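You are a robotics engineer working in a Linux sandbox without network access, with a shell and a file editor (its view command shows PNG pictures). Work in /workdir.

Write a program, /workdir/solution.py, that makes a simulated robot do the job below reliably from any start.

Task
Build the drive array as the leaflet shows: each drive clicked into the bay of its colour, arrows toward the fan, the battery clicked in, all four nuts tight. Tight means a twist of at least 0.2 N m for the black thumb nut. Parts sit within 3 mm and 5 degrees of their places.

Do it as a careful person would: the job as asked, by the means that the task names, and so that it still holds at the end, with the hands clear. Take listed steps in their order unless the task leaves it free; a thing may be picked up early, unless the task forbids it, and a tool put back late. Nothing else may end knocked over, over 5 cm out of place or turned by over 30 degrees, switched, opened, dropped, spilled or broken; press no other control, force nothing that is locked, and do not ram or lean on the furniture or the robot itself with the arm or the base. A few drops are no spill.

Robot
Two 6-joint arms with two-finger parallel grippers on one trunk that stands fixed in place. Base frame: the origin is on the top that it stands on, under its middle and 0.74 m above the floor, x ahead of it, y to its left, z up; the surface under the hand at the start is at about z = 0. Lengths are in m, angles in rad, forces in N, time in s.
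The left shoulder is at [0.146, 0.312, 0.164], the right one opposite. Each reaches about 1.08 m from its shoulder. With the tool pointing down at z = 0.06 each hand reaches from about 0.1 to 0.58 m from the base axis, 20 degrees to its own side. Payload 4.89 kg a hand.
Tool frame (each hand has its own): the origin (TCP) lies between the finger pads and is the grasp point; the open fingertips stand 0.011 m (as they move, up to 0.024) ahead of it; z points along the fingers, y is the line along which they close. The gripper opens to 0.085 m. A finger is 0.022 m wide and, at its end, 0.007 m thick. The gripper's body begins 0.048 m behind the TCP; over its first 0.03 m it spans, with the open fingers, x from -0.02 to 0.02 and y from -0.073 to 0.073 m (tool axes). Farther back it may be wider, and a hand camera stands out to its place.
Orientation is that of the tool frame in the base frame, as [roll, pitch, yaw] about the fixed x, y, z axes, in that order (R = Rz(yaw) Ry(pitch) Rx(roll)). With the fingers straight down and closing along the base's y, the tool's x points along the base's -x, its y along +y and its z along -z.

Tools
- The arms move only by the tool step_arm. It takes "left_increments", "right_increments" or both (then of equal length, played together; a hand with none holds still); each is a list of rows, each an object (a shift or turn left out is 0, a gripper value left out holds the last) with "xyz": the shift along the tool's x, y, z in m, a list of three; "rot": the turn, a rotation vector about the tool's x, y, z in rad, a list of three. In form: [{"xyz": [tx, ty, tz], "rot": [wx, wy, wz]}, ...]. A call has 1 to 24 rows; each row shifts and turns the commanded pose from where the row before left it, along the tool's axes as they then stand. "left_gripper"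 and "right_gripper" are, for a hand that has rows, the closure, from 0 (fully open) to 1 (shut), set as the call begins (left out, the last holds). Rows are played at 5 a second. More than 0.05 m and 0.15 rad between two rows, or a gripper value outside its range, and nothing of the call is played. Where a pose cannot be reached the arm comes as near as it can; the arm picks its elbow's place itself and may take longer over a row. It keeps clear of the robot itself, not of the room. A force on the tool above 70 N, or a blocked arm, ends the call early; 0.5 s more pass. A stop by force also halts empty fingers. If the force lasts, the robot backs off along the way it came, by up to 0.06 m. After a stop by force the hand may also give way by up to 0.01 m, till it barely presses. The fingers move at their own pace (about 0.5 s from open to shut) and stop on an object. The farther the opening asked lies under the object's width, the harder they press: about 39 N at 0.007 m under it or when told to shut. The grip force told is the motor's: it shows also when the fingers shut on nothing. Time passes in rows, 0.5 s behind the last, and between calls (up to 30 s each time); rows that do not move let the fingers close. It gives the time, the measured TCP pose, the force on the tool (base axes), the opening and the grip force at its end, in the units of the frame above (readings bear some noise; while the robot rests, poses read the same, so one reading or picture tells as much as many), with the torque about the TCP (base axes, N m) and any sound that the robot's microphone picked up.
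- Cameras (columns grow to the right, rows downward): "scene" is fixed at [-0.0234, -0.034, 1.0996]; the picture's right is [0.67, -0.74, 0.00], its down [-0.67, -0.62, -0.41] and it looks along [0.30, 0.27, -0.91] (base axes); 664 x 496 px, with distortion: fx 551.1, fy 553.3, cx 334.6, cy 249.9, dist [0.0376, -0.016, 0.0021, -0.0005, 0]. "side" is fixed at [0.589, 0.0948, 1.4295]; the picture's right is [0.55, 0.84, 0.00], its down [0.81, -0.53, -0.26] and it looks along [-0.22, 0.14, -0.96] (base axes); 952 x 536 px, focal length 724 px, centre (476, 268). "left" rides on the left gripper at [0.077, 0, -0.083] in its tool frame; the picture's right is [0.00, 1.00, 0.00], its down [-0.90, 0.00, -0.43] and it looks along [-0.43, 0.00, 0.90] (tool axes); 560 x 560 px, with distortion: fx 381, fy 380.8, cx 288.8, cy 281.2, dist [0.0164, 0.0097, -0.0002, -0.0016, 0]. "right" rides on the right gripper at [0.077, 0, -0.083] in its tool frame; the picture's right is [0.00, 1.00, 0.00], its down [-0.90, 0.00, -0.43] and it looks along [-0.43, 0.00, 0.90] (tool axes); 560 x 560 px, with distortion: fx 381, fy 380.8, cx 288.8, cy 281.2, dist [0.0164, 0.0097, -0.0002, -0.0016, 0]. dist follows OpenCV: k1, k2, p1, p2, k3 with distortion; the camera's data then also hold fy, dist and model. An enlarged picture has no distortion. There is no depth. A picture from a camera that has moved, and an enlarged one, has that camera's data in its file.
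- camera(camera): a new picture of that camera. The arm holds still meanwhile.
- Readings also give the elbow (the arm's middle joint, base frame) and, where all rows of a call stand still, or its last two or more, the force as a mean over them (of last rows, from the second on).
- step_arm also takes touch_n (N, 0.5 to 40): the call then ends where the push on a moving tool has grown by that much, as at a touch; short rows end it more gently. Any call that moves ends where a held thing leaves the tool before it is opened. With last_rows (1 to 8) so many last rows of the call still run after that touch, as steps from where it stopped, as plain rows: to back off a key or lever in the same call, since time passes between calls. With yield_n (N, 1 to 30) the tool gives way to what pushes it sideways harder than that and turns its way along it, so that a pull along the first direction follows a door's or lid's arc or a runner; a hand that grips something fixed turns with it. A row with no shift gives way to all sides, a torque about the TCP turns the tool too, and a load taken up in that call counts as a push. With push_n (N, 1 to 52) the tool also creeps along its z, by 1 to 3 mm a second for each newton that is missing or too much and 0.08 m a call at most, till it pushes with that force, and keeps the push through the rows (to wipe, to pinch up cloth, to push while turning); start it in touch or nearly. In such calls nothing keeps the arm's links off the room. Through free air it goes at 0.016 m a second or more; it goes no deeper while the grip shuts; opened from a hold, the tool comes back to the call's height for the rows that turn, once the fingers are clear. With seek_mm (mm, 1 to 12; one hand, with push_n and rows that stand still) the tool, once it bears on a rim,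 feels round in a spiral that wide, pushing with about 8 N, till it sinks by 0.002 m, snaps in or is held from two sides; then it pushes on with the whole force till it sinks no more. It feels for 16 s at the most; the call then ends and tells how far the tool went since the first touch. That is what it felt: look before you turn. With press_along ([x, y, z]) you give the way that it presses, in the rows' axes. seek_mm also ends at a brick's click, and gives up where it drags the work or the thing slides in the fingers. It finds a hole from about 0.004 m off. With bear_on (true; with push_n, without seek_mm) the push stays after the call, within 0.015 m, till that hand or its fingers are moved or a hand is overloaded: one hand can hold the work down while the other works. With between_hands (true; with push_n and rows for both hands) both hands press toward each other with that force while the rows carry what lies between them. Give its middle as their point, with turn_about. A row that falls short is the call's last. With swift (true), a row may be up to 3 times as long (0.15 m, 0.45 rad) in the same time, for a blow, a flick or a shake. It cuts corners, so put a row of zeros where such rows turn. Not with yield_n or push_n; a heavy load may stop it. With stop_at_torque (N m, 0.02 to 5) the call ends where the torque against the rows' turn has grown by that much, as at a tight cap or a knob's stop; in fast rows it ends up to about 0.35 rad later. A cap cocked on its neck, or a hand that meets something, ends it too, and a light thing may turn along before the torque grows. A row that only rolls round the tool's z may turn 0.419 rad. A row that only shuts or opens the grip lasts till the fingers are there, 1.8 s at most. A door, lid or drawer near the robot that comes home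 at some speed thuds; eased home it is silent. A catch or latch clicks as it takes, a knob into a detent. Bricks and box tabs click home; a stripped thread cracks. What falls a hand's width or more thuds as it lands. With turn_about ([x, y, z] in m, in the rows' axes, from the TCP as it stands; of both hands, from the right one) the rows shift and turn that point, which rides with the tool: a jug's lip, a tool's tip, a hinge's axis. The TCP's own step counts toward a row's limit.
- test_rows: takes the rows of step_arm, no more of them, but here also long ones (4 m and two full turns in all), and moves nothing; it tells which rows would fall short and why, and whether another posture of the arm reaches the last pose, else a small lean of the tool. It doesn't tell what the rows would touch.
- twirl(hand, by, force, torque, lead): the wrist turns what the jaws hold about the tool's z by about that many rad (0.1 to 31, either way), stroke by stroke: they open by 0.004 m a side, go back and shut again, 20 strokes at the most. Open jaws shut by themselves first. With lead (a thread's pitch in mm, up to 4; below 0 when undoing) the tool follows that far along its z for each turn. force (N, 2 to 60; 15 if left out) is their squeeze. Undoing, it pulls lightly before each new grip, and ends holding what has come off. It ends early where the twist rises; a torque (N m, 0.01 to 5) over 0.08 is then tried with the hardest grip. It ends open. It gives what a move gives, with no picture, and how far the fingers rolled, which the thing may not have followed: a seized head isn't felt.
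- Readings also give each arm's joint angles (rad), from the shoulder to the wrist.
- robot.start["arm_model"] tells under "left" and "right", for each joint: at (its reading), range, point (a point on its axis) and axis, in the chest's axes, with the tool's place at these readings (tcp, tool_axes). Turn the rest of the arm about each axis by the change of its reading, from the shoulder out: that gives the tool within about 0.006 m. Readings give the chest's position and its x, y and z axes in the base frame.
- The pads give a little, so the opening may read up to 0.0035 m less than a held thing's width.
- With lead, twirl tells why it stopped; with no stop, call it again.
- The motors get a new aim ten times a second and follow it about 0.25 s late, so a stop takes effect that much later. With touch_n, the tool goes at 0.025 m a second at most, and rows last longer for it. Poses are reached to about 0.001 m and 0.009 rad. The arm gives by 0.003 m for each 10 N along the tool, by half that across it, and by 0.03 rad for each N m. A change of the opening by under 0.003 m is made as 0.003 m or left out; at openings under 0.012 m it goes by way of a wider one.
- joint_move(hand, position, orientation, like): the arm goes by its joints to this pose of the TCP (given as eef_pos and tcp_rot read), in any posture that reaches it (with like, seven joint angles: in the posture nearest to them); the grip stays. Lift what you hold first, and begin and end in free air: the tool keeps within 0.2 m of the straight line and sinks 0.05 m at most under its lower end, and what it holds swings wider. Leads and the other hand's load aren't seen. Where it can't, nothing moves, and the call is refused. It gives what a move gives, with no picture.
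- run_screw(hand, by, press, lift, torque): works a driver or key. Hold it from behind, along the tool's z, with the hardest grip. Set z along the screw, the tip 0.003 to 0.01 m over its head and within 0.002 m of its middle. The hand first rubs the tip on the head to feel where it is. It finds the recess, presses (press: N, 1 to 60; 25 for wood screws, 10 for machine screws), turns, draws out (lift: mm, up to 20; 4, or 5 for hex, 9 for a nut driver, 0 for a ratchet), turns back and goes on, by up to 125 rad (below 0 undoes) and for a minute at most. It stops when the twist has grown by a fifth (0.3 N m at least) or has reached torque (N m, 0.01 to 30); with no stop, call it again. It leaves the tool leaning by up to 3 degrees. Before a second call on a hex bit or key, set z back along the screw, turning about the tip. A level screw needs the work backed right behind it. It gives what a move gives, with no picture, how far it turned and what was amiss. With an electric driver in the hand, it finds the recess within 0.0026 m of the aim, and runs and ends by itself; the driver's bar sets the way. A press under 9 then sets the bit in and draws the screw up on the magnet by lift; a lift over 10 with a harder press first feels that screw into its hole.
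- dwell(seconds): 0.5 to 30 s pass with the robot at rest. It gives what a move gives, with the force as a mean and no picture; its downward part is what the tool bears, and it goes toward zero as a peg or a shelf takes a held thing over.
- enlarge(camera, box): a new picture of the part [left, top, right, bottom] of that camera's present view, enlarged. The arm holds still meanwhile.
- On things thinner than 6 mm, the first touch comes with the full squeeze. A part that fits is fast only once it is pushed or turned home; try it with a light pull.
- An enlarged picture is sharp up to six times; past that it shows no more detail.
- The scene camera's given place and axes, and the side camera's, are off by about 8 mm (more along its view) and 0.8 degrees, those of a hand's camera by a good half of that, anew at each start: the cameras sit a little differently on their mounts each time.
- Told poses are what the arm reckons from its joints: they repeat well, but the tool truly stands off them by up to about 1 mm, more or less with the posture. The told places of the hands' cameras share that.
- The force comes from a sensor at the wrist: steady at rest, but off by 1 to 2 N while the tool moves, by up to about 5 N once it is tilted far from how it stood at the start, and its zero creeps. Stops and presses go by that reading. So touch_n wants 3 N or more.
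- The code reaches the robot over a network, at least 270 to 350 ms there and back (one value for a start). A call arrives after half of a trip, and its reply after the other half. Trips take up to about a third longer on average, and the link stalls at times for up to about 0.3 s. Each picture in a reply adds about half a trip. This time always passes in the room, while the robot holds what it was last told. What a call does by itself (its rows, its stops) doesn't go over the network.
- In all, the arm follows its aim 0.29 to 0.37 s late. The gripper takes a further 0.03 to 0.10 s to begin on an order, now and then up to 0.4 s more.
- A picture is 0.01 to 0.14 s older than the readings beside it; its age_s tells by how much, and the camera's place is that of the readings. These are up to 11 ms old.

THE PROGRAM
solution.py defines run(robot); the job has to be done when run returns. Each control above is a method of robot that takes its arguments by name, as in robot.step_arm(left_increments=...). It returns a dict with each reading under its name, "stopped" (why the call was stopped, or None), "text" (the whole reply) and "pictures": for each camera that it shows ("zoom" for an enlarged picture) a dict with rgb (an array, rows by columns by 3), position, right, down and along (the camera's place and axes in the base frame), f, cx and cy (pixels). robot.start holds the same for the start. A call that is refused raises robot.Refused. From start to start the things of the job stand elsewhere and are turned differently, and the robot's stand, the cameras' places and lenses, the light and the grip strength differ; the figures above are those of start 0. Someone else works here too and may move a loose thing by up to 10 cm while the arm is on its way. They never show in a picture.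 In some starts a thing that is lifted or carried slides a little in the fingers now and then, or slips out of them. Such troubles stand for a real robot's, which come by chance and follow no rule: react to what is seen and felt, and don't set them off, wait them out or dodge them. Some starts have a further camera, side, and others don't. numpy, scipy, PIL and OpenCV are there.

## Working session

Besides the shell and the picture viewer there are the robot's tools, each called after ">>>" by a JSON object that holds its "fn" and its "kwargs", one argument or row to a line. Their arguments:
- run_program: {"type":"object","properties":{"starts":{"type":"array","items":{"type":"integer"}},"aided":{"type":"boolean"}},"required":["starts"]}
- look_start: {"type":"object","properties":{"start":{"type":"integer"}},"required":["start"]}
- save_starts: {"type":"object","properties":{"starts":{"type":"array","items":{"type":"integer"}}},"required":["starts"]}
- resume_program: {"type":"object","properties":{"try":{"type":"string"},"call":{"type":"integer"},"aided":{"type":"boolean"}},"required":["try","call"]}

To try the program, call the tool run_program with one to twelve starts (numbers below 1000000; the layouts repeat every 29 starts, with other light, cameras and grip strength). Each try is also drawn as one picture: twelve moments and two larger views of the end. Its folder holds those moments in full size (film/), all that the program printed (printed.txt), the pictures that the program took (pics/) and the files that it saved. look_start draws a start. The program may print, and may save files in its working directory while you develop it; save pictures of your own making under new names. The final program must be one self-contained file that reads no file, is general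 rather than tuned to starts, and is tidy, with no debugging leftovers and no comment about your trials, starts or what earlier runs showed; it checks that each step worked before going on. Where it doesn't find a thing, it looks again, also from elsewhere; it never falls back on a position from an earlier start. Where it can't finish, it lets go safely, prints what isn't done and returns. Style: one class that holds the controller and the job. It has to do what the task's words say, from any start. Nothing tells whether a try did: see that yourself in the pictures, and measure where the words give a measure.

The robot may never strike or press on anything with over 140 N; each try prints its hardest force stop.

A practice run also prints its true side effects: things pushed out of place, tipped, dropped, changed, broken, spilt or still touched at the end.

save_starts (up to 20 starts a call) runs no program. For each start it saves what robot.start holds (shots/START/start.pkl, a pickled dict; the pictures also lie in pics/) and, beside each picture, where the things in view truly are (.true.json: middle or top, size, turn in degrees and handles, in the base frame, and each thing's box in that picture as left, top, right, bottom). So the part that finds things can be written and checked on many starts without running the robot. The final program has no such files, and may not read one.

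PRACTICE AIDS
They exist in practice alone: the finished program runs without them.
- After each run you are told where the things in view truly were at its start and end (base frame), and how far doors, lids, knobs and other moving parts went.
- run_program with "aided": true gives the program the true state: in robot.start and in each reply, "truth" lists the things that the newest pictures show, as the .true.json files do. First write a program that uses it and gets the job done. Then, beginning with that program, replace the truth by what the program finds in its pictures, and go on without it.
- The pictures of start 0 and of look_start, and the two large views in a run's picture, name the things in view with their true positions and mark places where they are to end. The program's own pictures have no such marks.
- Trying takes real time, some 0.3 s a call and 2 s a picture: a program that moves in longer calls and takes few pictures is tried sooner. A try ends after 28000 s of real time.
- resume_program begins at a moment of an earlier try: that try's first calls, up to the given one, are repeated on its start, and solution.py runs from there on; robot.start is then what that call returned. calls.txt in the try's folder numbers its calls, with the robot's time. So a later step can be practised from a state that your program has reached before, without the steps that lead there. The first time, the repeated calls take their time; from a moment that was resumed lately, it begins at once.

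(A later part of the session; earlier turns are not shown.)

```bash
cd /workdir && ls && cat build.sh && wc -l src/*.py && cat src/a_head.py
```

```text
__pycache__
ba.npy
ba.py
ba2.py
build.sh
cam0.py
ds.py
dv.py
e1.py
e2.py
e3.py
e4.py
e5.py
fake.py
fk.sh
lg.sh
lib0.py
m1.py
pics
ps.py
runs
sh2.py
sheet.py
shots
show_truth.py
solution.py
src
start0
t1.py
t10.py
t11.py
t12.py
t13.py
t14.py
t15.py
t2.py
t3.py
t4.py
t5.py
t6.py
t7.py
t8.py
t9.py
tmp
tr.py
v
cd /workdir/src
case $1 in
 dev) (cat a_head.py b_vision.py b2_shapes.py b3_search.py c_motion.py d_look.py e_job.py; echo; echo "QUICK = False"; cat dev_log.py $2) > ../solution.py;;
 *) cat a_head.py b_vision.py b2_shapes.py b3_search.py c_motion.py d_look.py e_job.py f_run.py > ../solution.py;;
esac
cd ..; python -m py_compile solution.py; wc -l solution.py
  301 src/a_head.py
  171 src/b2_shapes.py
  162 src/b3_search.py
  107 src/b_vision.py
  260 src/c_motion.py
  183 src/d_look.py
   95 src/dev_aided.py
   67 src/dev_log.py
  267 src/e_job.py
    4 src/f_run.py
 1617 total
"""Builds the drive array: battery and drives, fan and filter, sleeves, top plate, thumb nuts."""
import itertools
from types import SimpleNamespace as Record

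import cv2
import numpy as np
from scipy import ndimage
from scipy.optimize import least_squares
from scipy.spatial.transform import Rotation

HANDS = ('right', 'left')
UP = np.array([0.0, 0.0, 1.0])
OPEN = 0.085
LIFT = 0.035  # clears rack, holder and pegs

# The kit, in metres. The chassis frame lies in the middle of its top, with y toward the battery bay.
BOARD_TOP, DECK, BAY_DEPTH, POST_TOP = 0.009, 0.045, 0.026, 0.101
CHASSIS = (0.125, 0.270, 0.036)
POSTS = [(x, y) for y in (0.122, -0.122) for x in (-0.05, 0.05)]
BAYS = {'battery': 0.110, 'red': 0.074, 'yellow': 0.041, 'green': 0.008, 'blue': -0.025,
        'fan': -0.064, 'filter': -0.099}
DRIVES = ('red', 'yellow', 'green', 'blue')
LABEL, LABEL_X = (0.0153, 0.0223), 0.0515
SIZES = {'battery': (0.050, 0.020, 0.072), 'fan': (0.080, 0.025, 0.098), 'filter': (0.080, 0.012, 0.106),
         'sleeve': (0.016, 0.016, 0.086), 'nut': (0.027, 0.027, 0.016), 'plate': (0.125, 0.270, 0.003),
         **{colour: (0.076, 0.013, 0.104) for colour in DRIVES}}
ROUND, CLICKING = ('sleeve', 'nut'), ('battery', *DRIVES)
HANDLE, HANDLE_TOP = (0.016, 0.108, 0.009), 0.040
STEPS = (('battery', 'yellow', 'blue', 'red', 'green'), ('fan', 'filter'), ('sleeve',) * 4, ('plate',), ('nut',) * 4)
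NUT_TORQUE, PITCH_MM = 0.3, 1.0
# Hue and its spread in degrees, and the least saturation.
HUES = {'red': (0, 12, 0.45), 'yellow': (52, 10, 0.5), 'green': (128, 28, 0.35), 'blue': (226, 20, 0.35), 'battery': (25, 7, 0.68)}


# ---------------------------------------------------------------- poses

def pose(position=(0, 0, 0), rotvec=(0, 0, 0)):
    T = np.eye(4)
    T[:3, :3] = Rotation.from_rotvec(rotvec).as_matrix()
    T[:3, 3] = position
    return T


def spin(angle):
    return pose(rotvec=(0, 0, angle))


def lean(angle):
    return pose(rotvec=(0, angle, 0))


def shifted(T, shift):
    return pose(shift) @ T


def raised(T, height):
    return shifted(T, UP * height)


def inverse(T):
    return np.linalg.inv(T)


def apply(T, points):
    return np.asarray(points, float) @ np.swapaxes(T[..., :3, :3], -1, -2) + (T[:3, 3] if T.ndim == 2 else T[:, None, :3, 3])


def step_between(A, B):
    """Shift and rotation vector that take pose A to pose B, in A's axes."""
    D = inverse(A) @ B
    return D[..., :3, 3], Rotation.from_matrix(D[..., :3, :3]).as_rotvec()


def unit(v):
    return v / np.maximum(np.linalg.norm(v, axis=-1, keepdims=True), 1e-12)


def dot(a, b):
    return np.einsum('...i,...i->...', a, b)


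def heading(T):
    return np.arctan2(T[1, 0], T[0, 0])


def slant(T):
    """Angle between a pose's z axis and the vertical, whichever way up."""
    return np.arccos(min(1.0, abs(T[2, 2])))


DOWN = lean(np.pi)


# ---------------------------------------------------------------- the arms' geometry

def read_arm(model, chest):
    """Link lengths and limits of one arm, from the model that the robot tells."""
    point, axis, limit = (np.array(model[key]) for key in ('point', 'axis', 'range'))
    wrist = abs((point[6] - point[5]) @ axis[5])
    return Record(base=point[0] + chest, offset=(point[5] - point[0]) @ axis[1],
                  upper=np.linalg.norm(np.cross(point[3] - point[1], axis[1])),
                  fore=np.linalg.norm(point[4] - point[3]), wrist=wrist,
                  tool=np.sqrt(np.sum((model['tcp'] - point[5]) ** 2) - wrist ** 2),
                  low=np.array([-2.0, limit[1, 0], 0.25, -1.3, 0.5, limit[6, 0]]) + 0.05,
                  high=np.array([2.0, limit[1, 1], limit[3, 1], 1.3, np.pi - 0.5, limit[6, 1]]) - 0.05)


def arm_plane(angle):
    zero = np.zeros_like(angle)
    return np.stack([np.cos(angle), np.sin(angle), zero], -1), np.stack([-np.sin(angle), np.cos(angle), zero], -1)


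def posture_for(arm, T):
    """Elbow-up angles (heading, shoulder, elbow, wrist pitch, wrist side, roll) for tool poses; NaN out of reach."""
    x, z = T[..., :3, 0], T[..., :3, 2]
    w = T[..., :3, 3] - arm.tool * z - arm.base
    with np.errstate(invalid='ignore'):
        turn = np.arctan2(w[..., 1], w[..., 0]) - np.arcsin(arm.offset / np.hypot(w[..., 0], w[..., 1]))
        out, across = arm_plane(turn)
        link = unit(np.cross(z, across))
        pitch = np.arctan2(-link[..., 2], dot(link, out))
        a, b = dot(w, out) - arm.wrist * np.cos(pitch), w[..., 2] + arm.wrist * np.sin(pitch)
        elbow = np.arccos((a * a + b * b - arm.upper ** 2 - arm.fore ** 2) / (2 * arm.upper * arm.fore))
        shoulder = np.arctan2(a, b) - np.arctan2(arm.fore * np.sin(elbow), arm.upper + arm.fore * np.cos(elbow))
        roll = np.arctan2(-dot(x, np.cross(z, link)), -dot(x, link))
        return np.stack([turn, shoulder, elbow, pitch, np.arccos(dot(z, across)), roll], -1)


def skeleton(arm, q):
    """Tool poses and link capsules (end, end, radius) for rows of postures."""
    turn, shoulder, elbow, pitch, side, roll = np.atleast_2d(q).T[..., None]
    out, across = arm_plane(turn[:, 0])
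    inward = np.sign(arm.offset) * across
    base = arm.base + 0 * out
    bend = base + arm.upper * (np.sin(shoulder) * out + np.cos(shoulder) * UP)
    end = bend + arm.fore * (np.sin(shoulder + elbow) * out + np.cos(shoulder + elbow) * UP)
    link = np.cos(pitch) * out - np.sin(pitch) * UP
    z = np.cos(side) * across - np.sin(side) * (np.sin(pitch) * out + np.cos(pitch) * UP)
    x = -np.cos(roll) * link - np.sin(roll) * np.cross(z, link)
    first = end + arm.offset * across
    second = first + arm.wrist * link
    T = np.tile(np.eye(4), (len(out), 1, 1))
    T[:, :3] = np.stack([x, np.cross(z, x), z, second + arm.tool * z], -1)
    capsules = [(base - 0.1 * UP, base + 0.02 * UP, 0.075), (base + 0.125 * inward, bend + 0.125 * inward, 0.088),
                (bend, end, 0.058), (end - 0.013 * inward, first, 0.05), (first, second, 0.05), (second - 0.01 * z, second + 0.1 * z, 0.048)]
    return T, capsules


def finger_lead(gap):
    """How far the fingertips stand ahead of the TCP at this opening."""
    return np.sqrt(0.0575 ** 2 - (gap / 2 - 0.0056) ** 2) - 0.033


def hand_balls(gap):
    """Balls (x, y, z, radius) in the tool frame that cover the fingers, the gripper's body and the camera."""
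    tip, half = finger_lead(gap), gap / 2
    balls = [(0.082, 0, -0.097, 0.032), (0.05, 0, -0.11, 0.025), (0, 0, -0.12, 0.042), (0, 0, -0.085, 0.04)]
    for s in (-1, 1):
        balls += [(x, s * (half + 0.0037), tip - h, 0.0038) for x in (-0.0075, 0, 0.0075) for h in (0.0035, 0.0105)]
        balls += [(x, s * (half + 0.0065), tip - h, 0.0068) for x in (-0.0055, 0.0055) for h in (0.022, 0.032)]
        balls += [(x, s * (half + 0.016), tip - 0.05, 0.012) for x in (-0.008, 0.008)]
        balls += [(0, s * (0.036 + half * 0.4), -0.058, 0.022), (0, s * 0.015, -0.068, 0.022)]
    return np.array(balls)


def box_gaps(points, boxes):
    """Signed distance from each point to the nearest of the boxes (pose, size)."""
    frames = inverse(np.array([T for T, _ in boxes]))
    local = points @ frames[:, :3, :3].reshape(-1, 3).T
    d = np.abs(local.reshape(*points.shape[:-1], -1, 3) + frames[:, :3, 3]) - np.array([size for _, size in boxes]) / 2
    return (np.linalg.norm(np.maximum(d, 0), axis=-1) + np.minimum(d.max(-1), 0)).min(-1)


def capsule_gaps(points, capsules):
    """Distance from each point (rows, n, 3) to the nearest of the capsules."""
    gaps = []
    for a, b, radius in capsules:
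        a, span = a[:, None], (b - a)[:, None]
        along = np.clip(dot(points - a, span) / dot(span, span), 0, 1)
        gaps.append(np.linalg.norm(points - a - along[..., None] * span, axis=-1) - radius)
    return np.min(gaps, 0)


def capsule_balls(capsules):
    """Centres (rows, n, 3) and radii of balls strung along capsules."""
    centres, radii = [], []
    for a, b, radius in capsules:
        count = int(np.nanmax(np.linalg.norm(b - a, axis=-1), initial=0) / 0.04) + 2
        centres += [a + (b - a) * t for t in np.linspace(0, 1, count)]
        radii += [radius] * count
    return np.stack(centres, 1), np.array(radii)


def snapped(T):
    """The nearest pose that the arm can be aimed at: whole millimetres and half degrees."""
    angles = np.round(Rotation.from_matrix(T[:3, :3]).as_euler('xyz', degrees=True) * 2) / 2
    return pose(np.round(T[:3, 3], 3), Rotation.from_euler('xyz', angles, degrees=True).as_rotvec())


def line(A, B, stride=0.045, turn=0.135):
    """Poses in equal steps from A to B, A left out."""
    shift, rotvec = step_between(A, B)
    count = int(max(np.linalg.norm(shift) / stride, np.linalg.norm(rotvec) / turn) - 1e-6) + 1
    return [A @ pose(shift * k / count, rotvec * k / count) for k in range(1, count + 1)]


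def sweep(arm, start, end):
    """Tool poses, each a row apart, as the joints turn evenly from one posture to another."""
    share = np.linspace(0, 1, 61)
    T = skeleton(arm, start + share[:, None] * (end - start))[0]
    shift, rotvec = step_between(T[:-1], T[1:])
    rows = np.r_[0, np.cumsum(np.maximum(np.linalg.norm(shift, axis=1) / 0.045, np.linalg.norm(rotvec, axis=1) / 0.135))]
    share = np.interp(np.linspace(0, rows[-1], int(rows[-1]) + 2)[1:], rows, share)
    return list(skeleton(arm, start + share[:, None] * (end - start))[0])


def rows_along(start, poses):
    shifts, turns = step_between(np.array([start, *poses[:-1]]), np.array(poses))
    return [{'xyz': shift.round(7).tolist(), 'rot': turn.round(7).tolist()} for shift, turn in zip(shifts, turns)]


def part_boxes(kind, T):
    """The boxes (pose, size) that a part fills."""
    if kind != 'plate':
        return [(T, SIZES[kind])]
    return [(T, SIZES[kind]), (T @ pose((0, 0, HANDLE_TOP / 2 - 0.0015)), (*HANDLE[:2], HANDLE_TOP))]


def box_points(T, size):
    """Points over a box, no more than 2 cm apart."""
    spans = [np.linspace(-s / 2, s / 2, int(s / 0.02) + 2) for s in size]
    return apply(T, list(itertools.product(*spans)))


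def slab(x, y, top):
    """A box that stands on the table and spans these ranges."""
    return pose((np.mean(x), np.mean(y), 0)), (np.ptp(x), np.ptp(y), 2 * top)


def square(centre, half):
    return np.array([centre[:2] - half, centre[:2] + half])


def apart(A, B):
    """Distance and angle between two poses."""
    return [np.linalg.norm(step) for step in step_between(A, B)]


def backed(T, distance):
    """Tool poses drawn back as nearly upward as they can go without the fingers shifting along their closing line."""
    moved, closing = np.array(T), T[..., :3, 1]
    moved[..., :3, 3] += distance * unit(UP - closing * closing[..., 2:])
    return moved


def make_grips(kind, tilts, depths, edgewise=False):
    """Ways to hold a part. A tilt is the fingers' angle to its axis; a depth is how far their tips pass a point 12 mm inside it."""
    frame, size = np.eye(4), np.array(SIZES[kind])
    if kind == 'plate':
        frame, size = pose((0, 0, HANDLE_TOP - 0.0135)), np.array([*HANDLE[:2], 0.024])
    if kind == 'plate' or edgewise:
        frame, size = frame @ spin(np.pi / 2), size[[1, 0, 2]]
    width, grips = size[1] - 0.001 * (kind == 'nut'), []
    for yaw, tilt, (rank, depth), spare in itertools.product((0, np.pi), np.radians(tilts), enumerate(depths), (0.012, 0.007)):
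        turn = spin(yaw) @ (pose(rotvec=(0, np.pi + tilt, 0)))
        anchor = -np.sign(turn[:3, 2]) * (np.abs(turn[:3, 2]) > 0.64) * np.maximum(size / 2 - 0.012, 0)
        grips.append(Record(pose=frame @ pose(anchor) @ turn @ pose((0, 0, depth - finger_lead(width))), width=width,
                            gap=min(width + spare, OPEN), cost=0.25 * rank + 0.15 * (spare < 0.01)))
    return grips


def seating_grips(kind):
    """The grips in which a part can be put into its place."""
    if kind == 'nut':
        return make_grips(kind, [0], (0.005, 0.002, -0.001))
    tilts = [0] if kind == 'plate' else [0, -8, 8, -15, 15, -22, 22, -30, 30, -38, 38]
    return make_grips(kind, tilts, (0.008,) if kind == 'plate' else (0.011, 0.005))


def turning_grips(kind, T):
    """The grips in which a part that lies at T can be lifted to be set down another way up."""
    if kind == 'plate':
        return seating_grips(kind)
    flat = kind in BAYS and abs(T[2, 1]) > 0.7
    return make_grips(kind, range(-165, 180, 15), (0, -0.004, -0.007) if flat else (0.005, 0.001, -0.003), flat)


def alike(kind, T):
    """Poses that a part's symmetry makes the same as T, as far as they offer other grips."""
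    if kind == 'nut':
        return [T @ spin(k * np.pi / 6) for k in range(6)]
    if kind != 'sleeve':
        return [T]
    if slant(T) < 0.3:
        return [T @ spin(k * np.pi / 8) for k in range(8)]
    level = T @ spin(np.arctan2(T[2, 1], T[2, 0]))
    return [level, level @ lean(np.pi)]


def load_points(kind, in_hand):
    return np.concatenate([box_points(*box) for box in part_boxes(kind, in_hand)])
```

```bash
cd /workdir && cat src/e_job.py
```

```text
    # ------------------------------------------------------------ handling a part

    def take(self, part, way):
        """Checks from above that the part is still there, grips it and lifts it."""
        part.pose, grip = way.source, way.grip
        if not self.travel(backed(part.pose @ grip.pose, self.hover(part)), grip.gap):
            self.shunned.append(part.pose @ grip.pose)
            raise RuntimeError('the hand cannot get over it')
        views, solids = [self.photo(self.surroundings(part, 0.012))], self.solids(part)
        starts = [part.pose @ pose(shift) for shift in ((0, 0, 0), (0.002, 0.002, 0), (-0.002, -0.002, 0), (0.002, -0.002, 0), (-0.002, 0.002, 0))]
        score, T = best_fit(views, SHAPES[part.kind], starts, (0.002, 0.002, 0.001, 0.015, 0.015, 0.05), solids, 0.003)
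        if score < 0.55 or (part.kind in DRIVES and slant(T) < 0.5 and apart(T, right_way(views, part.kind, T, solids))[1] > 1):
            raise RuntimeError('it is not where it was')
        part.pose, take = T, T @ grip.pose
        self.settle(backed(take, 0.035), (0, 0, 0.02))
        goal = shifted(self.aim[self.hand], take[:3, 3] - backed(take, 0.035)[:3, 3])
        if not self.glide(goal, stride=0.005, touch_n=5, rest=1):
            self.shunned.append(take)
            if apart(self.tool(), take)[0] > 0.003:
                raise RuntimeError('the fingers met something on their way down')
            self.rise(0.002)
        self.follow([], 0, rest=4)
        if abs(self.opening() - grip.width) > 0.0025:
            self.follow([], grip.gap, rest=3)
            raise RuntimeError('the fingers did not get hold of it')
        nominal = inverse(grip.pose)
        part.in_hand = shifted(nominal, ((inverse(self.tool()) @ T)[:3, 3] - nominal[:3, 3]) * (1, 0, 1))
        part.grip, part.source, self.held = grip, T, part
        self.rise(LIFT, stride=0.02, rest=0)

    def measure(self, points):
        """Finds how the held part sits in the fingers, where it may have slid; returns the view."""
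        part = self.held
        view = self.photo(np.r_[self.surroundings(part, 0.012), points])
        expected = view.tool @ part.in_hand
        closing = np.abs(expected[:3, :3].T @ view.tool[:3, 1])
        give = np.r_[0.0007 * closing + (0.0007 if part.kind == 'plate' else 0.002) * (1 - closing), 0.008 + 0.03 * closing]
        form, solids = SHAPES[part.kind], self.solids(part)
        score, T = best_fit([view], form, [raised(expected, -slide) for slide in np.arange(-1, 6) * 0.0025], give, solids, 0.002)
        if score < 0.62:
            chance, axis = np.random.default_rng(0), view.tool[:3, 1]
            starts = [view.tool @ pose(chance.normal(0, 0.003, 3) * (1, 0, 1) + (0, 0, 0.015)) @ lean(chance.normal(0, 0.12)) @
                      pose((0, 0, -0.015)) @ inverse(view.tool) @ raised(expected, -0.004) for _ in range(40)]
            score, T = best_fit([view], form, [T] + starts, 3 * give, solids, 0.003)
        if score > 0.45:
            part.in_hand, part.pose = inverse(view.tool) @ T, T
        return view

    def foot_height(self, part, goal):
        """How high the held part is over its goal."""
        return (self.tool() @ part.in_hand)[2, 3] - goal[2, 3]

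    def release(self):
        gap, self.held = min(self.held.grip.width + 0.007, OPEN), None
        self.follow([], gap, rest=3)

    def set_down(self, goals):
        """Sets the held part down at the first of the goals that the hand can get to, or else where it came from."""
        part = self.held
        goals = [*goals, part.source]
        puts = np.array(goals) @ inverse(part.in_hand)
        room = self.clearance(self.hand, raised(puts, 0.002), min(part.grip.width + 0.007, OPEN), self.obstacles(part))
        for k in [*np.flatnonzero(room[:-1] > -0.002)[:8], -1]:
            if self.travel(raised(puts[k], LIFT)):
                self.measure(np.empty((0, 3)))
                self.settle(raised(goals[k] @ inverse(part.in_hand), 0.012))
                break
        self.rise(-self.foot_height(part, goals[k]) - 0.008, stride=0.003, touch_n=3.5)
        self.release()
        part.sure = False
        self.glide(backed(self.aim[self.hand], 0.05), stride=0.02)

    def turn_up(self, part):
        """Sets a part that cannot be taken straight to its place down on a free spot: upright, or at least a quarter turn nearer to that."""
        for stances in ([np.eye(4)], [lean(np.pi / 2), lean(-np.pi / 2)] if part.pose[2, 2] < -0.3 else []):
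            goals = self.resting_places(part, stances)
            if way := self.choose(part, turning_grips(part.kind, part.pose), goals, 0.015):
                self.take(part, way)
                self.set_down([goals[way.goal], *goals])
                return
        raise RuntimeError('no grip on it is in reach')

    def target(self, part, seat, view):
        """Where the part belongs, going by a view from above that place."""
        if part.kind in BAYS or part.kind == 'sleeve':
            self.track_chassis(view)
        goal = self.chassis @ seat
        if part.kind in ROUND:
            top = self.chassis @ pose((*seat[:2, 3], POST_TOP))
            starts = [top @ pose((x, y, 0)) for x, y in itertools.product((-0.0015, 0, 0.0015), repeat=2)]
            score, T = best_fit([view], SHAPES['post'], starts, (0.002, 0.002, 0.0003, 0.003, 0.003, 0.01), self.solids(), 0.001)
            if score > 0.4:
                goal = shifted(goal, (T - top)[:3, 3] * (1, 1, 0))
        return goal

    def feel_in(self):
        """Lets the hand feel for the opening under the part that it has set on the rim."""
        down = (-self.tool()[2, :3]).tolist()
        self.note(self.robot.step_arm(**{self.hand + '_increments': [{}] * 3}, push_n=9, seek_mm=4, press_along=down))
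        self.aim[self.hand] = self.tool()

    def enter(self, part, seat, depth):
        """Lines the held part up with its bay or post and lowers it till it is surely in; returns its goal."""
        kind, foot = part.kind, pose((0, 0, -SIZES[part.kind][2] / 2))
        height, inside = (0.04, 0.0035) if kind in ROUND else (0.02, 0.0025)
        for attempt in range(5):
            over = raised(self.chassis @ seat @ inverse(part.in_hand), depth + height)
            if not (self.glide(over) if attempt else self.travel(over)):
                raise RuntimeError('the hand cannot get to its place')
            mouth = raised(self.chassis @ seat @ foot, depth)
            view = self.measure(box_points(mouth, (0.03, 0.03, 0.02) if kind == 'nut' else (0.13, 0.11, 0.01)))
            if kind == 'nut' and (slant(part.in_hand) > 0.06 or abs(part.in_hand[0, 3]) > 0.0025):
                raise RuntimeError('it sits askew in the fingers')
            goal = self.target(part, seat, view)
            self.settle(raised(goal @ inverse(part.in_hand), depth + 0.006), (part.in_hand @ foot)[:3, 3])
            self.rise(-0.015, stride=0.002, touch_n=4)
            if self.foot_height(part, goal) > depth - inside and attempt >= (2 if kind in BAYS else 1 if kind != 'nut' else 0):
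                self.feel_in()
            if self.foot_height(part, goal) < depth - inside:
                return goal
            self.rise(0.012, rest=0)
        raise RuntimeError('it does not go in')

    def offset(self, part):
        """Looks at a part that has been let go in its place, and tells how it stands off that; None if it is not there."""
        view = self.photo(self.surroundings(part, 0.015 if part.kind == 'nut' else 0.045))
        if part.kind in BAYS or part.kind == 'sleeve':
            self.track_chassis(view)
        home = self.chassis @ part.seat
        twists = (0, 0.17, 0.35) if part.kind == 'nut' else (0,)
        starts = [raised(home, height) @ spin(twist) for height in (0, 0.003, 0.006, 0.01) for twist in twists]
        give = (0.0015, 0.0015, 0.003, 0.02, 0.02, 0.2 if part.kind == 'nut' else 0.02)
        score, T = best_fit([view], SHAPES[part.kind], starts, give, self.solids(part), 0.002)
        return inverse(home) @ T if score > 0.5 else None

    def press(self, part):
        """Presses a seated part home from above with the shut fingers."""
        above = self.aim[self.hand].copy()
        top = apply(part.pose, (0, 0, HANDLE_TOP if part.kind == 'plate' else SIZES[part.kind][2] / 2))
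        above = shifted(above, top + 0.012 * UP - apply(above, (0, 0, finger_lead(0))))
        self.follow([], 0, rest=3)
        self.glide(above)
        self.rise(-0.025, stride=0.003, touch_n=32 if part.kind in CLICKING else 12, rest=3)
        self.rise(0.045, gap=SIZES[part.kind][1] + 0.012 if part.kind != 'plate' else 0.04)

    def push_home(self, part, goal):
        """Pushes the entered part down, lets it go, and checks that it has clicked and sits in its place."""
        clicks, self.heard = part.kind in CLICKING, ''
        for _ in range(2):
            self.rise(-self.foot_height(part, goal) - (0.011 if clicks else 0.002), stride=0.004, touch_n=30 if clicks else 15, rest=3)
            if self.foot_height(part, goal) < 0.008:
                break
        self.rise(self.tool()[2, 3] - self.aim[self.hand][2, 3] + 0.0005, rest=1)
        self.release()
        self.rise(self.hover(part) + 0.01)
        for last in (False, False, True):
            offset = self.offset(part)
            if offset is None:
                break
            if np.linalg.norm(offset[:3, 3]) < 0.0025 and slant(offset) < 0.06 and (last or not clicks or 'snap' in self.heard):
                return
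            if not last:
                self.press(part)
        raise RuntimeError('it does not sit in its place')

    def tighten(self, part):
        """Runs the entered nut down its post and tightens it."""
        self.held, offset = None, None
        for by in (6, 25, 25, 25, 12):
            self.note(self.robot.twirl(hand=self.hand, by=by, lead=PITCH_MM, torque=NUT_TORQUE))
            self.aim[self.hand] = self.tool()
            tight = 'rose to the torque' in self.now['text']
            self.rise(0.02, gap=0.04)
            offset = self.offset(part)
            if offset is None:
                raise RuntimeError('it has come off its post')
            if tight and offset[2, 3] < 0.002:
                self.rise(0.04)
                return
            nut = self.chassis @ part.seat @ offset
            around = pose(nut[:3, 3]) @ spin(heading(self.tool() @ DOWN)) @ DOWN @ pose((0, 0, 0.004 - finger_lead(0.026)))
            self.settle(around, (0, 0, 0.02))
        raise RuntimeError('it does not get tight')

    def install(self, part):
        """Takes a part to its place and returns True, or sets it down better for the next attempt."""
        seats, depth = self.seats(part.kind)
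        way = self.choose(part, seating_grips(part.kind), [self.chassis @ seat for seat in seats], depth)
        if way is None:
            self.turn_up(part)
            return False
        seat = seats[way.goal]
        if part.kind == 'plate' and self.travel(raised(self.chassis @ seat @ way.grip.pose, 0.15), OPEN):
            self.track_chassis(self.photo(box_points(self.chassis @ pose((0, 0, 0.05)), (0.15, 0.29, 0.1))))
        self.take(part, way)
        goal = self.enter(part, seat, depth)
        part.seat = seat
        if part.kind == 'nut':
            self.tighten(part)
        else:
            self.push_home(part, goal)
        part.pose = self.chassis @ seat
        return True

    def recover(self, part):
        """Frees the hand after a mishap and finds out where the part is now."""
        part.seat = None
        if self.held:
            self.rise(0.02)
            self.set_down(self.resting_places(part, [np.eye(4)]))
        else:
            self.glide(backed(self.aim[self.hand], 0.04), stride=0.02)
            self.look_again(part)

    # ------------------------------------------------------------ the job

    def prepare(self):
        for self.hand in HANDS:
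            self.withdraw()
        self.change_hands()
        self.find_chassis()
        self.unseen = 0.135
        self.calibrate()
        self.scan(*self.survey(), dict.fromkeys(sum(STEPS, ())))
        self.unseen = -1
        self.change_hands()
        self.calibrate()

    def do_step(self, kinds):
        """Installs the parts of one step of the leaflet; one that gives trouble waits till after the others."""
        waiting = list(kinds)
        for _ in range(3 * len(kinds) + 8):
            if waiting[0] == 'nut' and not any(part.kind == 'nut' and part.sure for part in self.parts):
                self.scan(*self.survey(), ['nut'])
            part = self.find(waiting[0])
            if part is None:
                raise RuntimeError(f'no loose part is to be found for: {waiting[0]}')
            try:
                if self.install(part):
                    waiting.pop(0)
            except RuntimeError as trouble:
                print(f'{part.kind}: {trouble}')
                waiting.append(waiting.pop(0))
                try:
                    self.recover(part)
                except RuntimeError:
                    self.recover(part)
            if not waiting:
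                return
        raise RuntimeError('too many attempts have failed')

    def work(self):
        try:
            self.prepare()
            for kinds in STEPS:
                self.do_step(kinds)
            print('The drive array is built.')
        except (RuntimeError, self.robot.Refused) as trouble:
            missing = list(sum(STEPS, ()))
            for part in self.parts:
                if part.seat is not None:
                    missing.remove(part.kind)
            print(f'Stopped: {trouble}. Not done: {", ".join(missing)}.')
        if self.held:
            self.set_down([])
        self.rise(0.08)
```

```bash
cd /workdir && cat src/c_motion.py
```

```text
class DriveArrayJob:
    """The controller for both arms, and the job that they do. A step that goes wrong raises RuntimeError and is tried anew."""

    def __init__(self, robot):
        self.robot = robot
        self.now = robot.start
        chest = np.array(self.now['chest position'])
        self.arms = {hand: read_arm(self.now['arm_model'][hand], chest) for hand in HANDS}
        self.aim = {hand: snapped(self.tool(hand)) for hand in HANDS}
        self.lens = {hand: self.now['pictures'][hand] for hand in HANDS}
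        self.mount = {hand: inverse(self.tool(hand)) @ told_pose(self.lens[hand]) for hand in HANDS}
        self.correction = {hand: np.eye(4) for hand in HANDS}
        self.hand = HANDS[0]
        self.bench = None  # the frame on the table under the chassis, as it first stood
        self.chassis = None
        self.unseen = 0.2  # below this height there may be things that have not been looked at
        self.parts = []
        self.decoys = []  # sightings that a close look did not bear out
        self.shunned = []  # tool poses at which a grip came to nothing
        self.held = None
        self.heard = ''

    # ------------------------------------------------------------ moving

    def tool(self, hand=None):
        hand = hand or self.hand
        return pose(self.now[hand + '_eef_pos'], Rotation.from_euler('xyz', self.now[hand + '_tcp_rot']).as_rotvec())

    def opening(self):
        return self.now[self.hand + '_finger_gap']

    def note(self, reply):
        """Takes in a move's reply, and raises if the held part has left the fingers."""
        self.now = reply
        self.heard += ' '.join(text for text in reply['text'].split('\n') if text.startswith('heard'))
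        if self.held:
            self.held.pose = self.tool() @ self.held.in_hand
            if self.opening() < self.held.grip.width - 0.004:
                self.held, self.aim[self.hand] = None, self.tool()
                raise RuntimeError('it slipped out of the fingers')

    def follow(self, poses, gap=None, rest=2, **options):
        """Plays the poses and then some still rows. False if a touch or the arm's limits ended it early."""
        hand = self.hand
        poses = list(poses) or [self.aim[hand]]
        poses += [poses[-1]] * rest
        if gap is not None:
            options[hand + '_gripper'] = float(np.clip(1 - gap / OPEN, 0, 1))
        for first in range(0, len(poses), 24):
            start, chunk = self.aim[hand], poses[first:first + 24]
            self.aim[hand] = chunk[-1]
            self.note(self.robot.step_arm(**{hand + '_increments': rows_along(start, chunk)}, **options))
            if 'as much as was asked' in self.now['text']:
                way = unit(chunk[-1][:3, 3] - start[:3, 3])
                self.aim[hand] = shifted(chunk[-1], way * dot(way, self.tool()[:3, 3] - chunk[-1][:3, 3]))
                return False
            if self.now['stopped'] or 'out of reach' in self.now['text']:
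                self.note(self.robot.step_arm(**{hand + '_increments': [{}, {}]}))
                self.aim[hand] = self.tool()
                return False
        return True

    def glide(self, goal, stride=0.045, **options):
        return self.follow(line(self.aim[self.hand], goal, stride), **options)

    def rise(self, height, **options):
        return self.glide(raised(self.aim[self.hand], height), **options)

    def settle(self, goal, point=(0, 0, 0)):
        """Brings a point of the tool to where it would be at the goal, as exactly as the arm can be aimed."""
        for _ in range(3):
            lag = inverse(self.aim[self.hand]) @ self.tool()
            wanted, aims = goal @ inverse(lag), []
            for roll, pitch in itertools.product(np.radians([0, -0.5, 0.5]), repeat=2):
                turned = snapped(wanted @ pose(rotvec=(roll, pitch, 0)))
                aims.append(snapped(shifted(turned, apply(goal, point) - apply(turned @ lag, point))))
            errors = [np.hypot(np.linalg.norm((apply(T, point) - apply(goal, point)) * (1, 1, 0.3)), 0.02 * apart(T, goal)[1])
                      for T in [aim @ lag for aim in aims] + [self.tool()]]
            if errors[-1] < min(errors[:-1]) + 0.00015:
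                return
            if not self.glide(aims[np.argmin(errors[:-1])], stride=0.02):
                raise RuntimeError('the hand cannot get to its place')

    def fixtures(self):
        """The boxes of the drive rack, the fan holder and the chassis' body."""
        stands = slab((-0.037, 0.062), (0.159, 0.321), 0.022), slab((0.097, 0.2), (-0.275, -0.17), 0.023)
        return [(self.bench @ T, size) for T, size in stands] + [(self.chassis @ pose((0, 0, -CHASSIS[2] / 2)), CHASSIS)]

    def floors(self):
        """The boxes of the table, the kit's board and the board next to it."""
        boards = slab((-0.072, 0.217), (-0.34, 0.34), BOARD_TOP), slab((-0.072, 0.217), (-1.1, -0.367), BOARD_TOP)
        return [(pose((0.3, 0, -0.1)), (2, 3, 0.2))] + [(self.bench @ T, size) for T, size in boards]

    def standing(self, without=None):
        """The boxes of all that stands on the floors: camera pole, other work, wall, leaflet, pegs, posts and parts."""
        boxes = [slab((-0.12, 0.05), (-0.045, 0.045), 0.075), slab((-0.26, -0.08), (-0.04, 0.04), 1.2)]
        if self.bench is None:
            return boxes
        room = [slab((-0.072, 0.217), (-1.1, -0.56), 0.06), slab((0.24, 0.46), (-0.95, -0.05), 0.08), slab((0.44, 0.64), (-1.5, 1.5), 1.5),
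                (pose((0.36, 0.19, 0.11), (0, 0.54, 0)), (0.08, 0.45, 0.31))]
        room += [(pose((x, y, 0)), (0.006, 0.006, 0.06)) for x in (-0.0325, 0.0325) for y in (-0.19, -0.245)]
        boxes += [(self.bench @ T, size) for T, size in room] + self.fixtures()
        boxes += [(self.chassis @ pose((x, y, POST_TOP / 2)), (0.006, 0.006, POST_TOP)) for x, y in POSTS]
        return boxes + self.boxes_of_parts(without) + [(decoy.pose, (0.024, 0.024, 0.03)) for decoy in self.decoys if decoy.kind == 'nut']

    def boxes_of_parts(self, without=None):
        return [box for part in self.parts if part is not without for box in part_boxes(part.kind, part.pose)]

    def obstacles(self, without=None):
        return self.standing(without) + (self.floors() if self.bench is not None else [])

    def parked(self, hand):
        """The posture in which an arm is folded back out of the other's way."""
        return np.array([-0.9 if hand == 'left' else -0.3, -0.6, 1.25, 0, np.pi / 2, 0])

    def clearance(self, hand, poses, gap, boxes, load=None):
        """For each tool pose, by how much the arm clears the boxes and the robot, beyond the margins it needs."""
        arm, other = self.arms[hand], HANDS[hand == HANDS[0]]
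        q = posture_for(arm, np.array(poses))
        spare = np.full(len(q), -1.0)
        with np.errstate(invalid='ignore'):
            inside = np.all((q > arm.low) & (q < arm.high), axis=1)
        if not inside.any():
            return spare
        T, capsules = skeleton(arm, q[inside])
        balls = hand_balls(gap)
        gripper, radii = apply(T, balls[:, :3]), balls[:, 3]
        links, link_radii = capsule_balls(capsules[1:])
        wrist, wrist_radii = capsule_balls(capsules[3:])
        resting = posture_for(self.arms[other], self.aim[other]) if hand == self.hand else self.parked(other)
        body = skeleton(self.arms[other], resting)[1] + capsules[:2]
        gaps = [box_gaps(gripper, boxes) - radii - np.where(radii > 0.01, 0.005, 0.001), box_gaps(links, boxes) - link_radii - 0.005,
                capsule_gaps(gripper, body) - radii - 0.012, capsule_gaps(wrist, body) - wrist_radii - 0.012,
                gripper[..., 2] - radii - self.unseen]
        if load is not None:
            load = apply(T, load)
            gaps += [box_gaps(load, boxes) - 0.009, capsule_gaps(load, body) - 0.005]
        spare[inside] = np.concatenate(gaps, axis=1).min(1)
        return spare

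    def route(self, hand, start, goal, gap, boxes, load=None):
        """Poses that lead up from the start, over and down to the goal; None if there is no clear way."""
        arm, heights = self.arms[hand], np.array([0, 0.02, 0.04, 0.07, 0.1, 0.13, 0.16, 0.2, 0.25, 0.3])
        ends = []
        for T in (start, goal):
            column = [raised(T, height) for height in heights]
            bare = self.clearance(hand, column, gap, boxes)
            reached = np.minimum.accumulate(bare) >= (min(0, bare[0]) - 0.003 if T is start else -0.002)
            loaded = self.clearance(hand, column, gap, boxes, load)
            if T is start:
                hemmed = np.clip(loaded[reached].max(), -0.02, 0)
            ends.append([(heights[k], column[k]) for k in np.flatnonzero(reached & (loaded >= (hemmed if T is start else 0)))])
        pairs = sorted(itertools.product(*ends), key=lambda pair: pair[0][0] + pair[1][0])
        for margin, ((_, A), (_, B)) in itertools.product((0.012, 0), pairs):
            qa, qb = posture_for(arm, np.array([A, B]))
            over = sweep(arm, qa, qb)
            close = skeleton(arm, np.linspace(qa, qb, 3 * len(over) + 2))[0]
            gone, left = (np.minimum(1, np.linalg.norm(close[:, :3, 3] - T[:3, 3], axis=1) / 0.08) for T in (A, B))
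            if np.all(self.clearance(hand, close, gap, boxes, load) >= margin * np.minimum(gone, left) + hemmed * (1 - gone) - 1e-4):
                up = [] if np.allclose(A, start) else line(start, A) + [A]
                down = [] if np.allclose(B, goal) else [B] + line(B, goal)
                return up + over + down
        return None

    def reachable(self, poses):
        """Asks the robot whether it would follow these poses from where it is."""
        picked = [poses[k] for k in np.unique(np.linspace(len(poses) - 1, 0, 24).round().astype(int))]
        reply = self.robot.test_rows(**{self.hand + '_increments': rows_along(self.aim[self.hand], picked)})
        return 'fall short' not in reply['text']

    def travel(self, goal, gap=None):
        """Takes the hand, with what it holds, to a pose by a clear way. False if there is none."""
        load = load_points(self.held.kind, self.held.in_hand) if self.held else None
        poses = self.route(self.hand, self.aim[self.hand], snapped(goal), gap or self.opening(), self.obstacles(self.held), load)
        return poses is not None and self.reachable(poses) and self.follow(poses, gap)

    def withdraw(self):
        """Raises the hand from where it starts and draws it back from the wall."""
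        x, _, z = self.aim[self.hand][:3, 3]
        self.rise(0.42 - z, rest=0)
        self.glide(shifted(self.aim[self.hand], (min(0, 0.48 - x), 0, 0.06)), rest=0)

    def use(self, hand):
        """Makes this the working hand, with the other arm folded back."""
        if hand != self.hand:
            if not self.travel(skeleton(self.arms[self.hand], self.parked(self.hand))[0][0]):
                raise RuntimeError(f'the {self.hand} arm finds no way to fold back')
            self.hand = hand

    def change_hands(self):
        self.use(HANDS[self.hand == HANDS[0]])

    # ------------------------------------------------------------ choosing how to take a part, and where to

    def seats(self, kind):
        """The free poses, in the chassis frame, that count as a part's place, and how deep it goes in there."""
        height, sleeve = SIZES[kind][2], SIZES['sleeve'][2]
        if kind in BAYS:
            return [pose((0, BAYS[kind], height / 2 - BAY_DEPTH)) @ spin(yaw) for yaw in (0, np.pi)[:1 if kind in DRIVES else 2]], BAY_DEPTH
        if kind == 'plate':
            return [pose((0, 0, sleeve + height / 2)) @ spin(yaw) for yaw in (0, np.pi)], POST_TOP - sleeve
        floor = 0 if kind == 'sleeve' else sleeve + SIZES['plate'][2]
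        taken = [tuple(part.seat[:2, 3]) for part in self.parts if part.kind == kind and part.seat is not None]
        return [pose((*post, floor + height / 2)) @ spin(yaw) for post in POSTS if post not in taken
                for yaw in np.arange(8) * np.pi / 4], POST_TOP - floor

    def resting_places(self, part, stances):
        """Poses in which a part may be set down on a free, flat spot."""
        spots = [(x, y, 0) for x in (-0.13, -0.17) for y in np.arange(-0.28, 0.1, 0.04)]
        spots = apply(self.bench, spots + [(0.15, y, BOARD_TOP) for y in np.arange(-0.12, 0.29, 0.04)])
        room = box_gaps(spots + 0.01 * UP, self.standing(part) + [(pose(arm.base), (0.4, 0.4, 1)) for arm in self.arms.values()])
        best = distinct([(min(free, 0.07) - 0.02 * np.linalg.norm(spot - part.pose[:3, 3]), pose(spot))
                         for free, spot in zip(room, spots) if free > max(SIZES[part.kind][:2]) / 2 + 0.012], 0.07)
        return [raised(spot, np.abs(stance[2, :3] @ SIZES[part.kind]) / 2) @ spin(yaw) @ stance
                for _, spot in best[:4] for stance in stances for yaw in np.arange(8) * np.pi / 4]

    def ways(self, part, grips, goals, depth):
        """Yields ways to take the part to one of the goals, clear by the robot's model, the simplest first."""
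        boxes, sources, ways = self.obstacles(part), np.array(alike(part.kind, part.pose)), []
        for hand, grip in itertools.product(HANDS, grips if goals else []):
            takes, puts = sources @ grip.pose, np.array(goals) @ grip.pose
            if takes[:, 2, 2].min() > -0.4 or puts[:, 2, 2].min() > -0.4:
                continue
            spare = self.clearance(hand, [*takes, *backed(takes, 0.02), *backed(takes, self.hover(part))], grip.gap, boxes).reshape(3, -1).min(0)
            if spare.max() < 0:
                continue
            spare = np.minimum(spare, self.clearance(hand, takes, grip.width, boxes))
            room = self.clearance(hand, [*puts, *raised(puts, depth + 0.02)], min(grip.width + 0.007, OPEN), boxes).reshape(2, -1).min(0)
            costs = []
            for poses, free in ((takes, spare), (puts, room)):
                roll = posture_for(self.arms[hand], poses)[:, 5]
                costs.append((np.where(free < 0, np.inf, 0.5 * np.arccos(-poses[:, 2, 2].clip(-1, 1)) + 0.03 * np.abs(roll) +
                                       20 * np.maximum(0, 0.008 - free)), roll))
            again = [sum(np.less(apart(take, old), (0.0025, 0.1)).all() for old in self.shunned) for take in takes]
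            cost = (costs[0][0] + again)[:, None] + costs[1][0] + 0.05 * np.abs(costs[0][1][:, None] - costs[1][1])
            for i, k in zip(*np.unravel_index(np.argsort(cost, axis=None)[:3], cost.shape)):
                if np.isfinite(cost[i, k]):
                    ways.append(Record(cost=cost[i, k] + grip.cost + 0.3 * (hand != self.hand), hand=hand, grip=grip, source=sources[i], goal=k))
        for way in sorted(ways, key=lambda way: way.cost)[:30]:
            take, put = way.source @ way.grip.pose, goals[way.goal] @ way.grip.pose
            carry = self.route(way.hand, raised(take, LIFT), raised(put, depth + 0.02), way.grip.width, boxes,
                               load_points(part.kind, inverse(way.grip.pose)))
            if carry is not None:
                way.path = [take, *carry, put]
                yield way

    def hover(self, part):
        """How far from its grip the hand stops for a last look at a part."""
        return 0.19 if part.kind == 'plate' else 0.05

    def choose(self, part, grips, goals, depth):
        """The simplest way that the robot itself also finds in reach, with that way's hand made ready; None if there is none."""
        for way in itertools.islice(self.ways(part, grips, goals, depth), 12):
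            self.use(way.hand)
            approach = self.route(way.hand, self.aim[way.hand], backed(way.path[0], self.hover(part)), way.grip.gap, self.obstacles())
            if approach is not None and self.reachable(approach + way.path[:1]) and self.reachable(approach[::3] + way.path):
                return way
        return None
```

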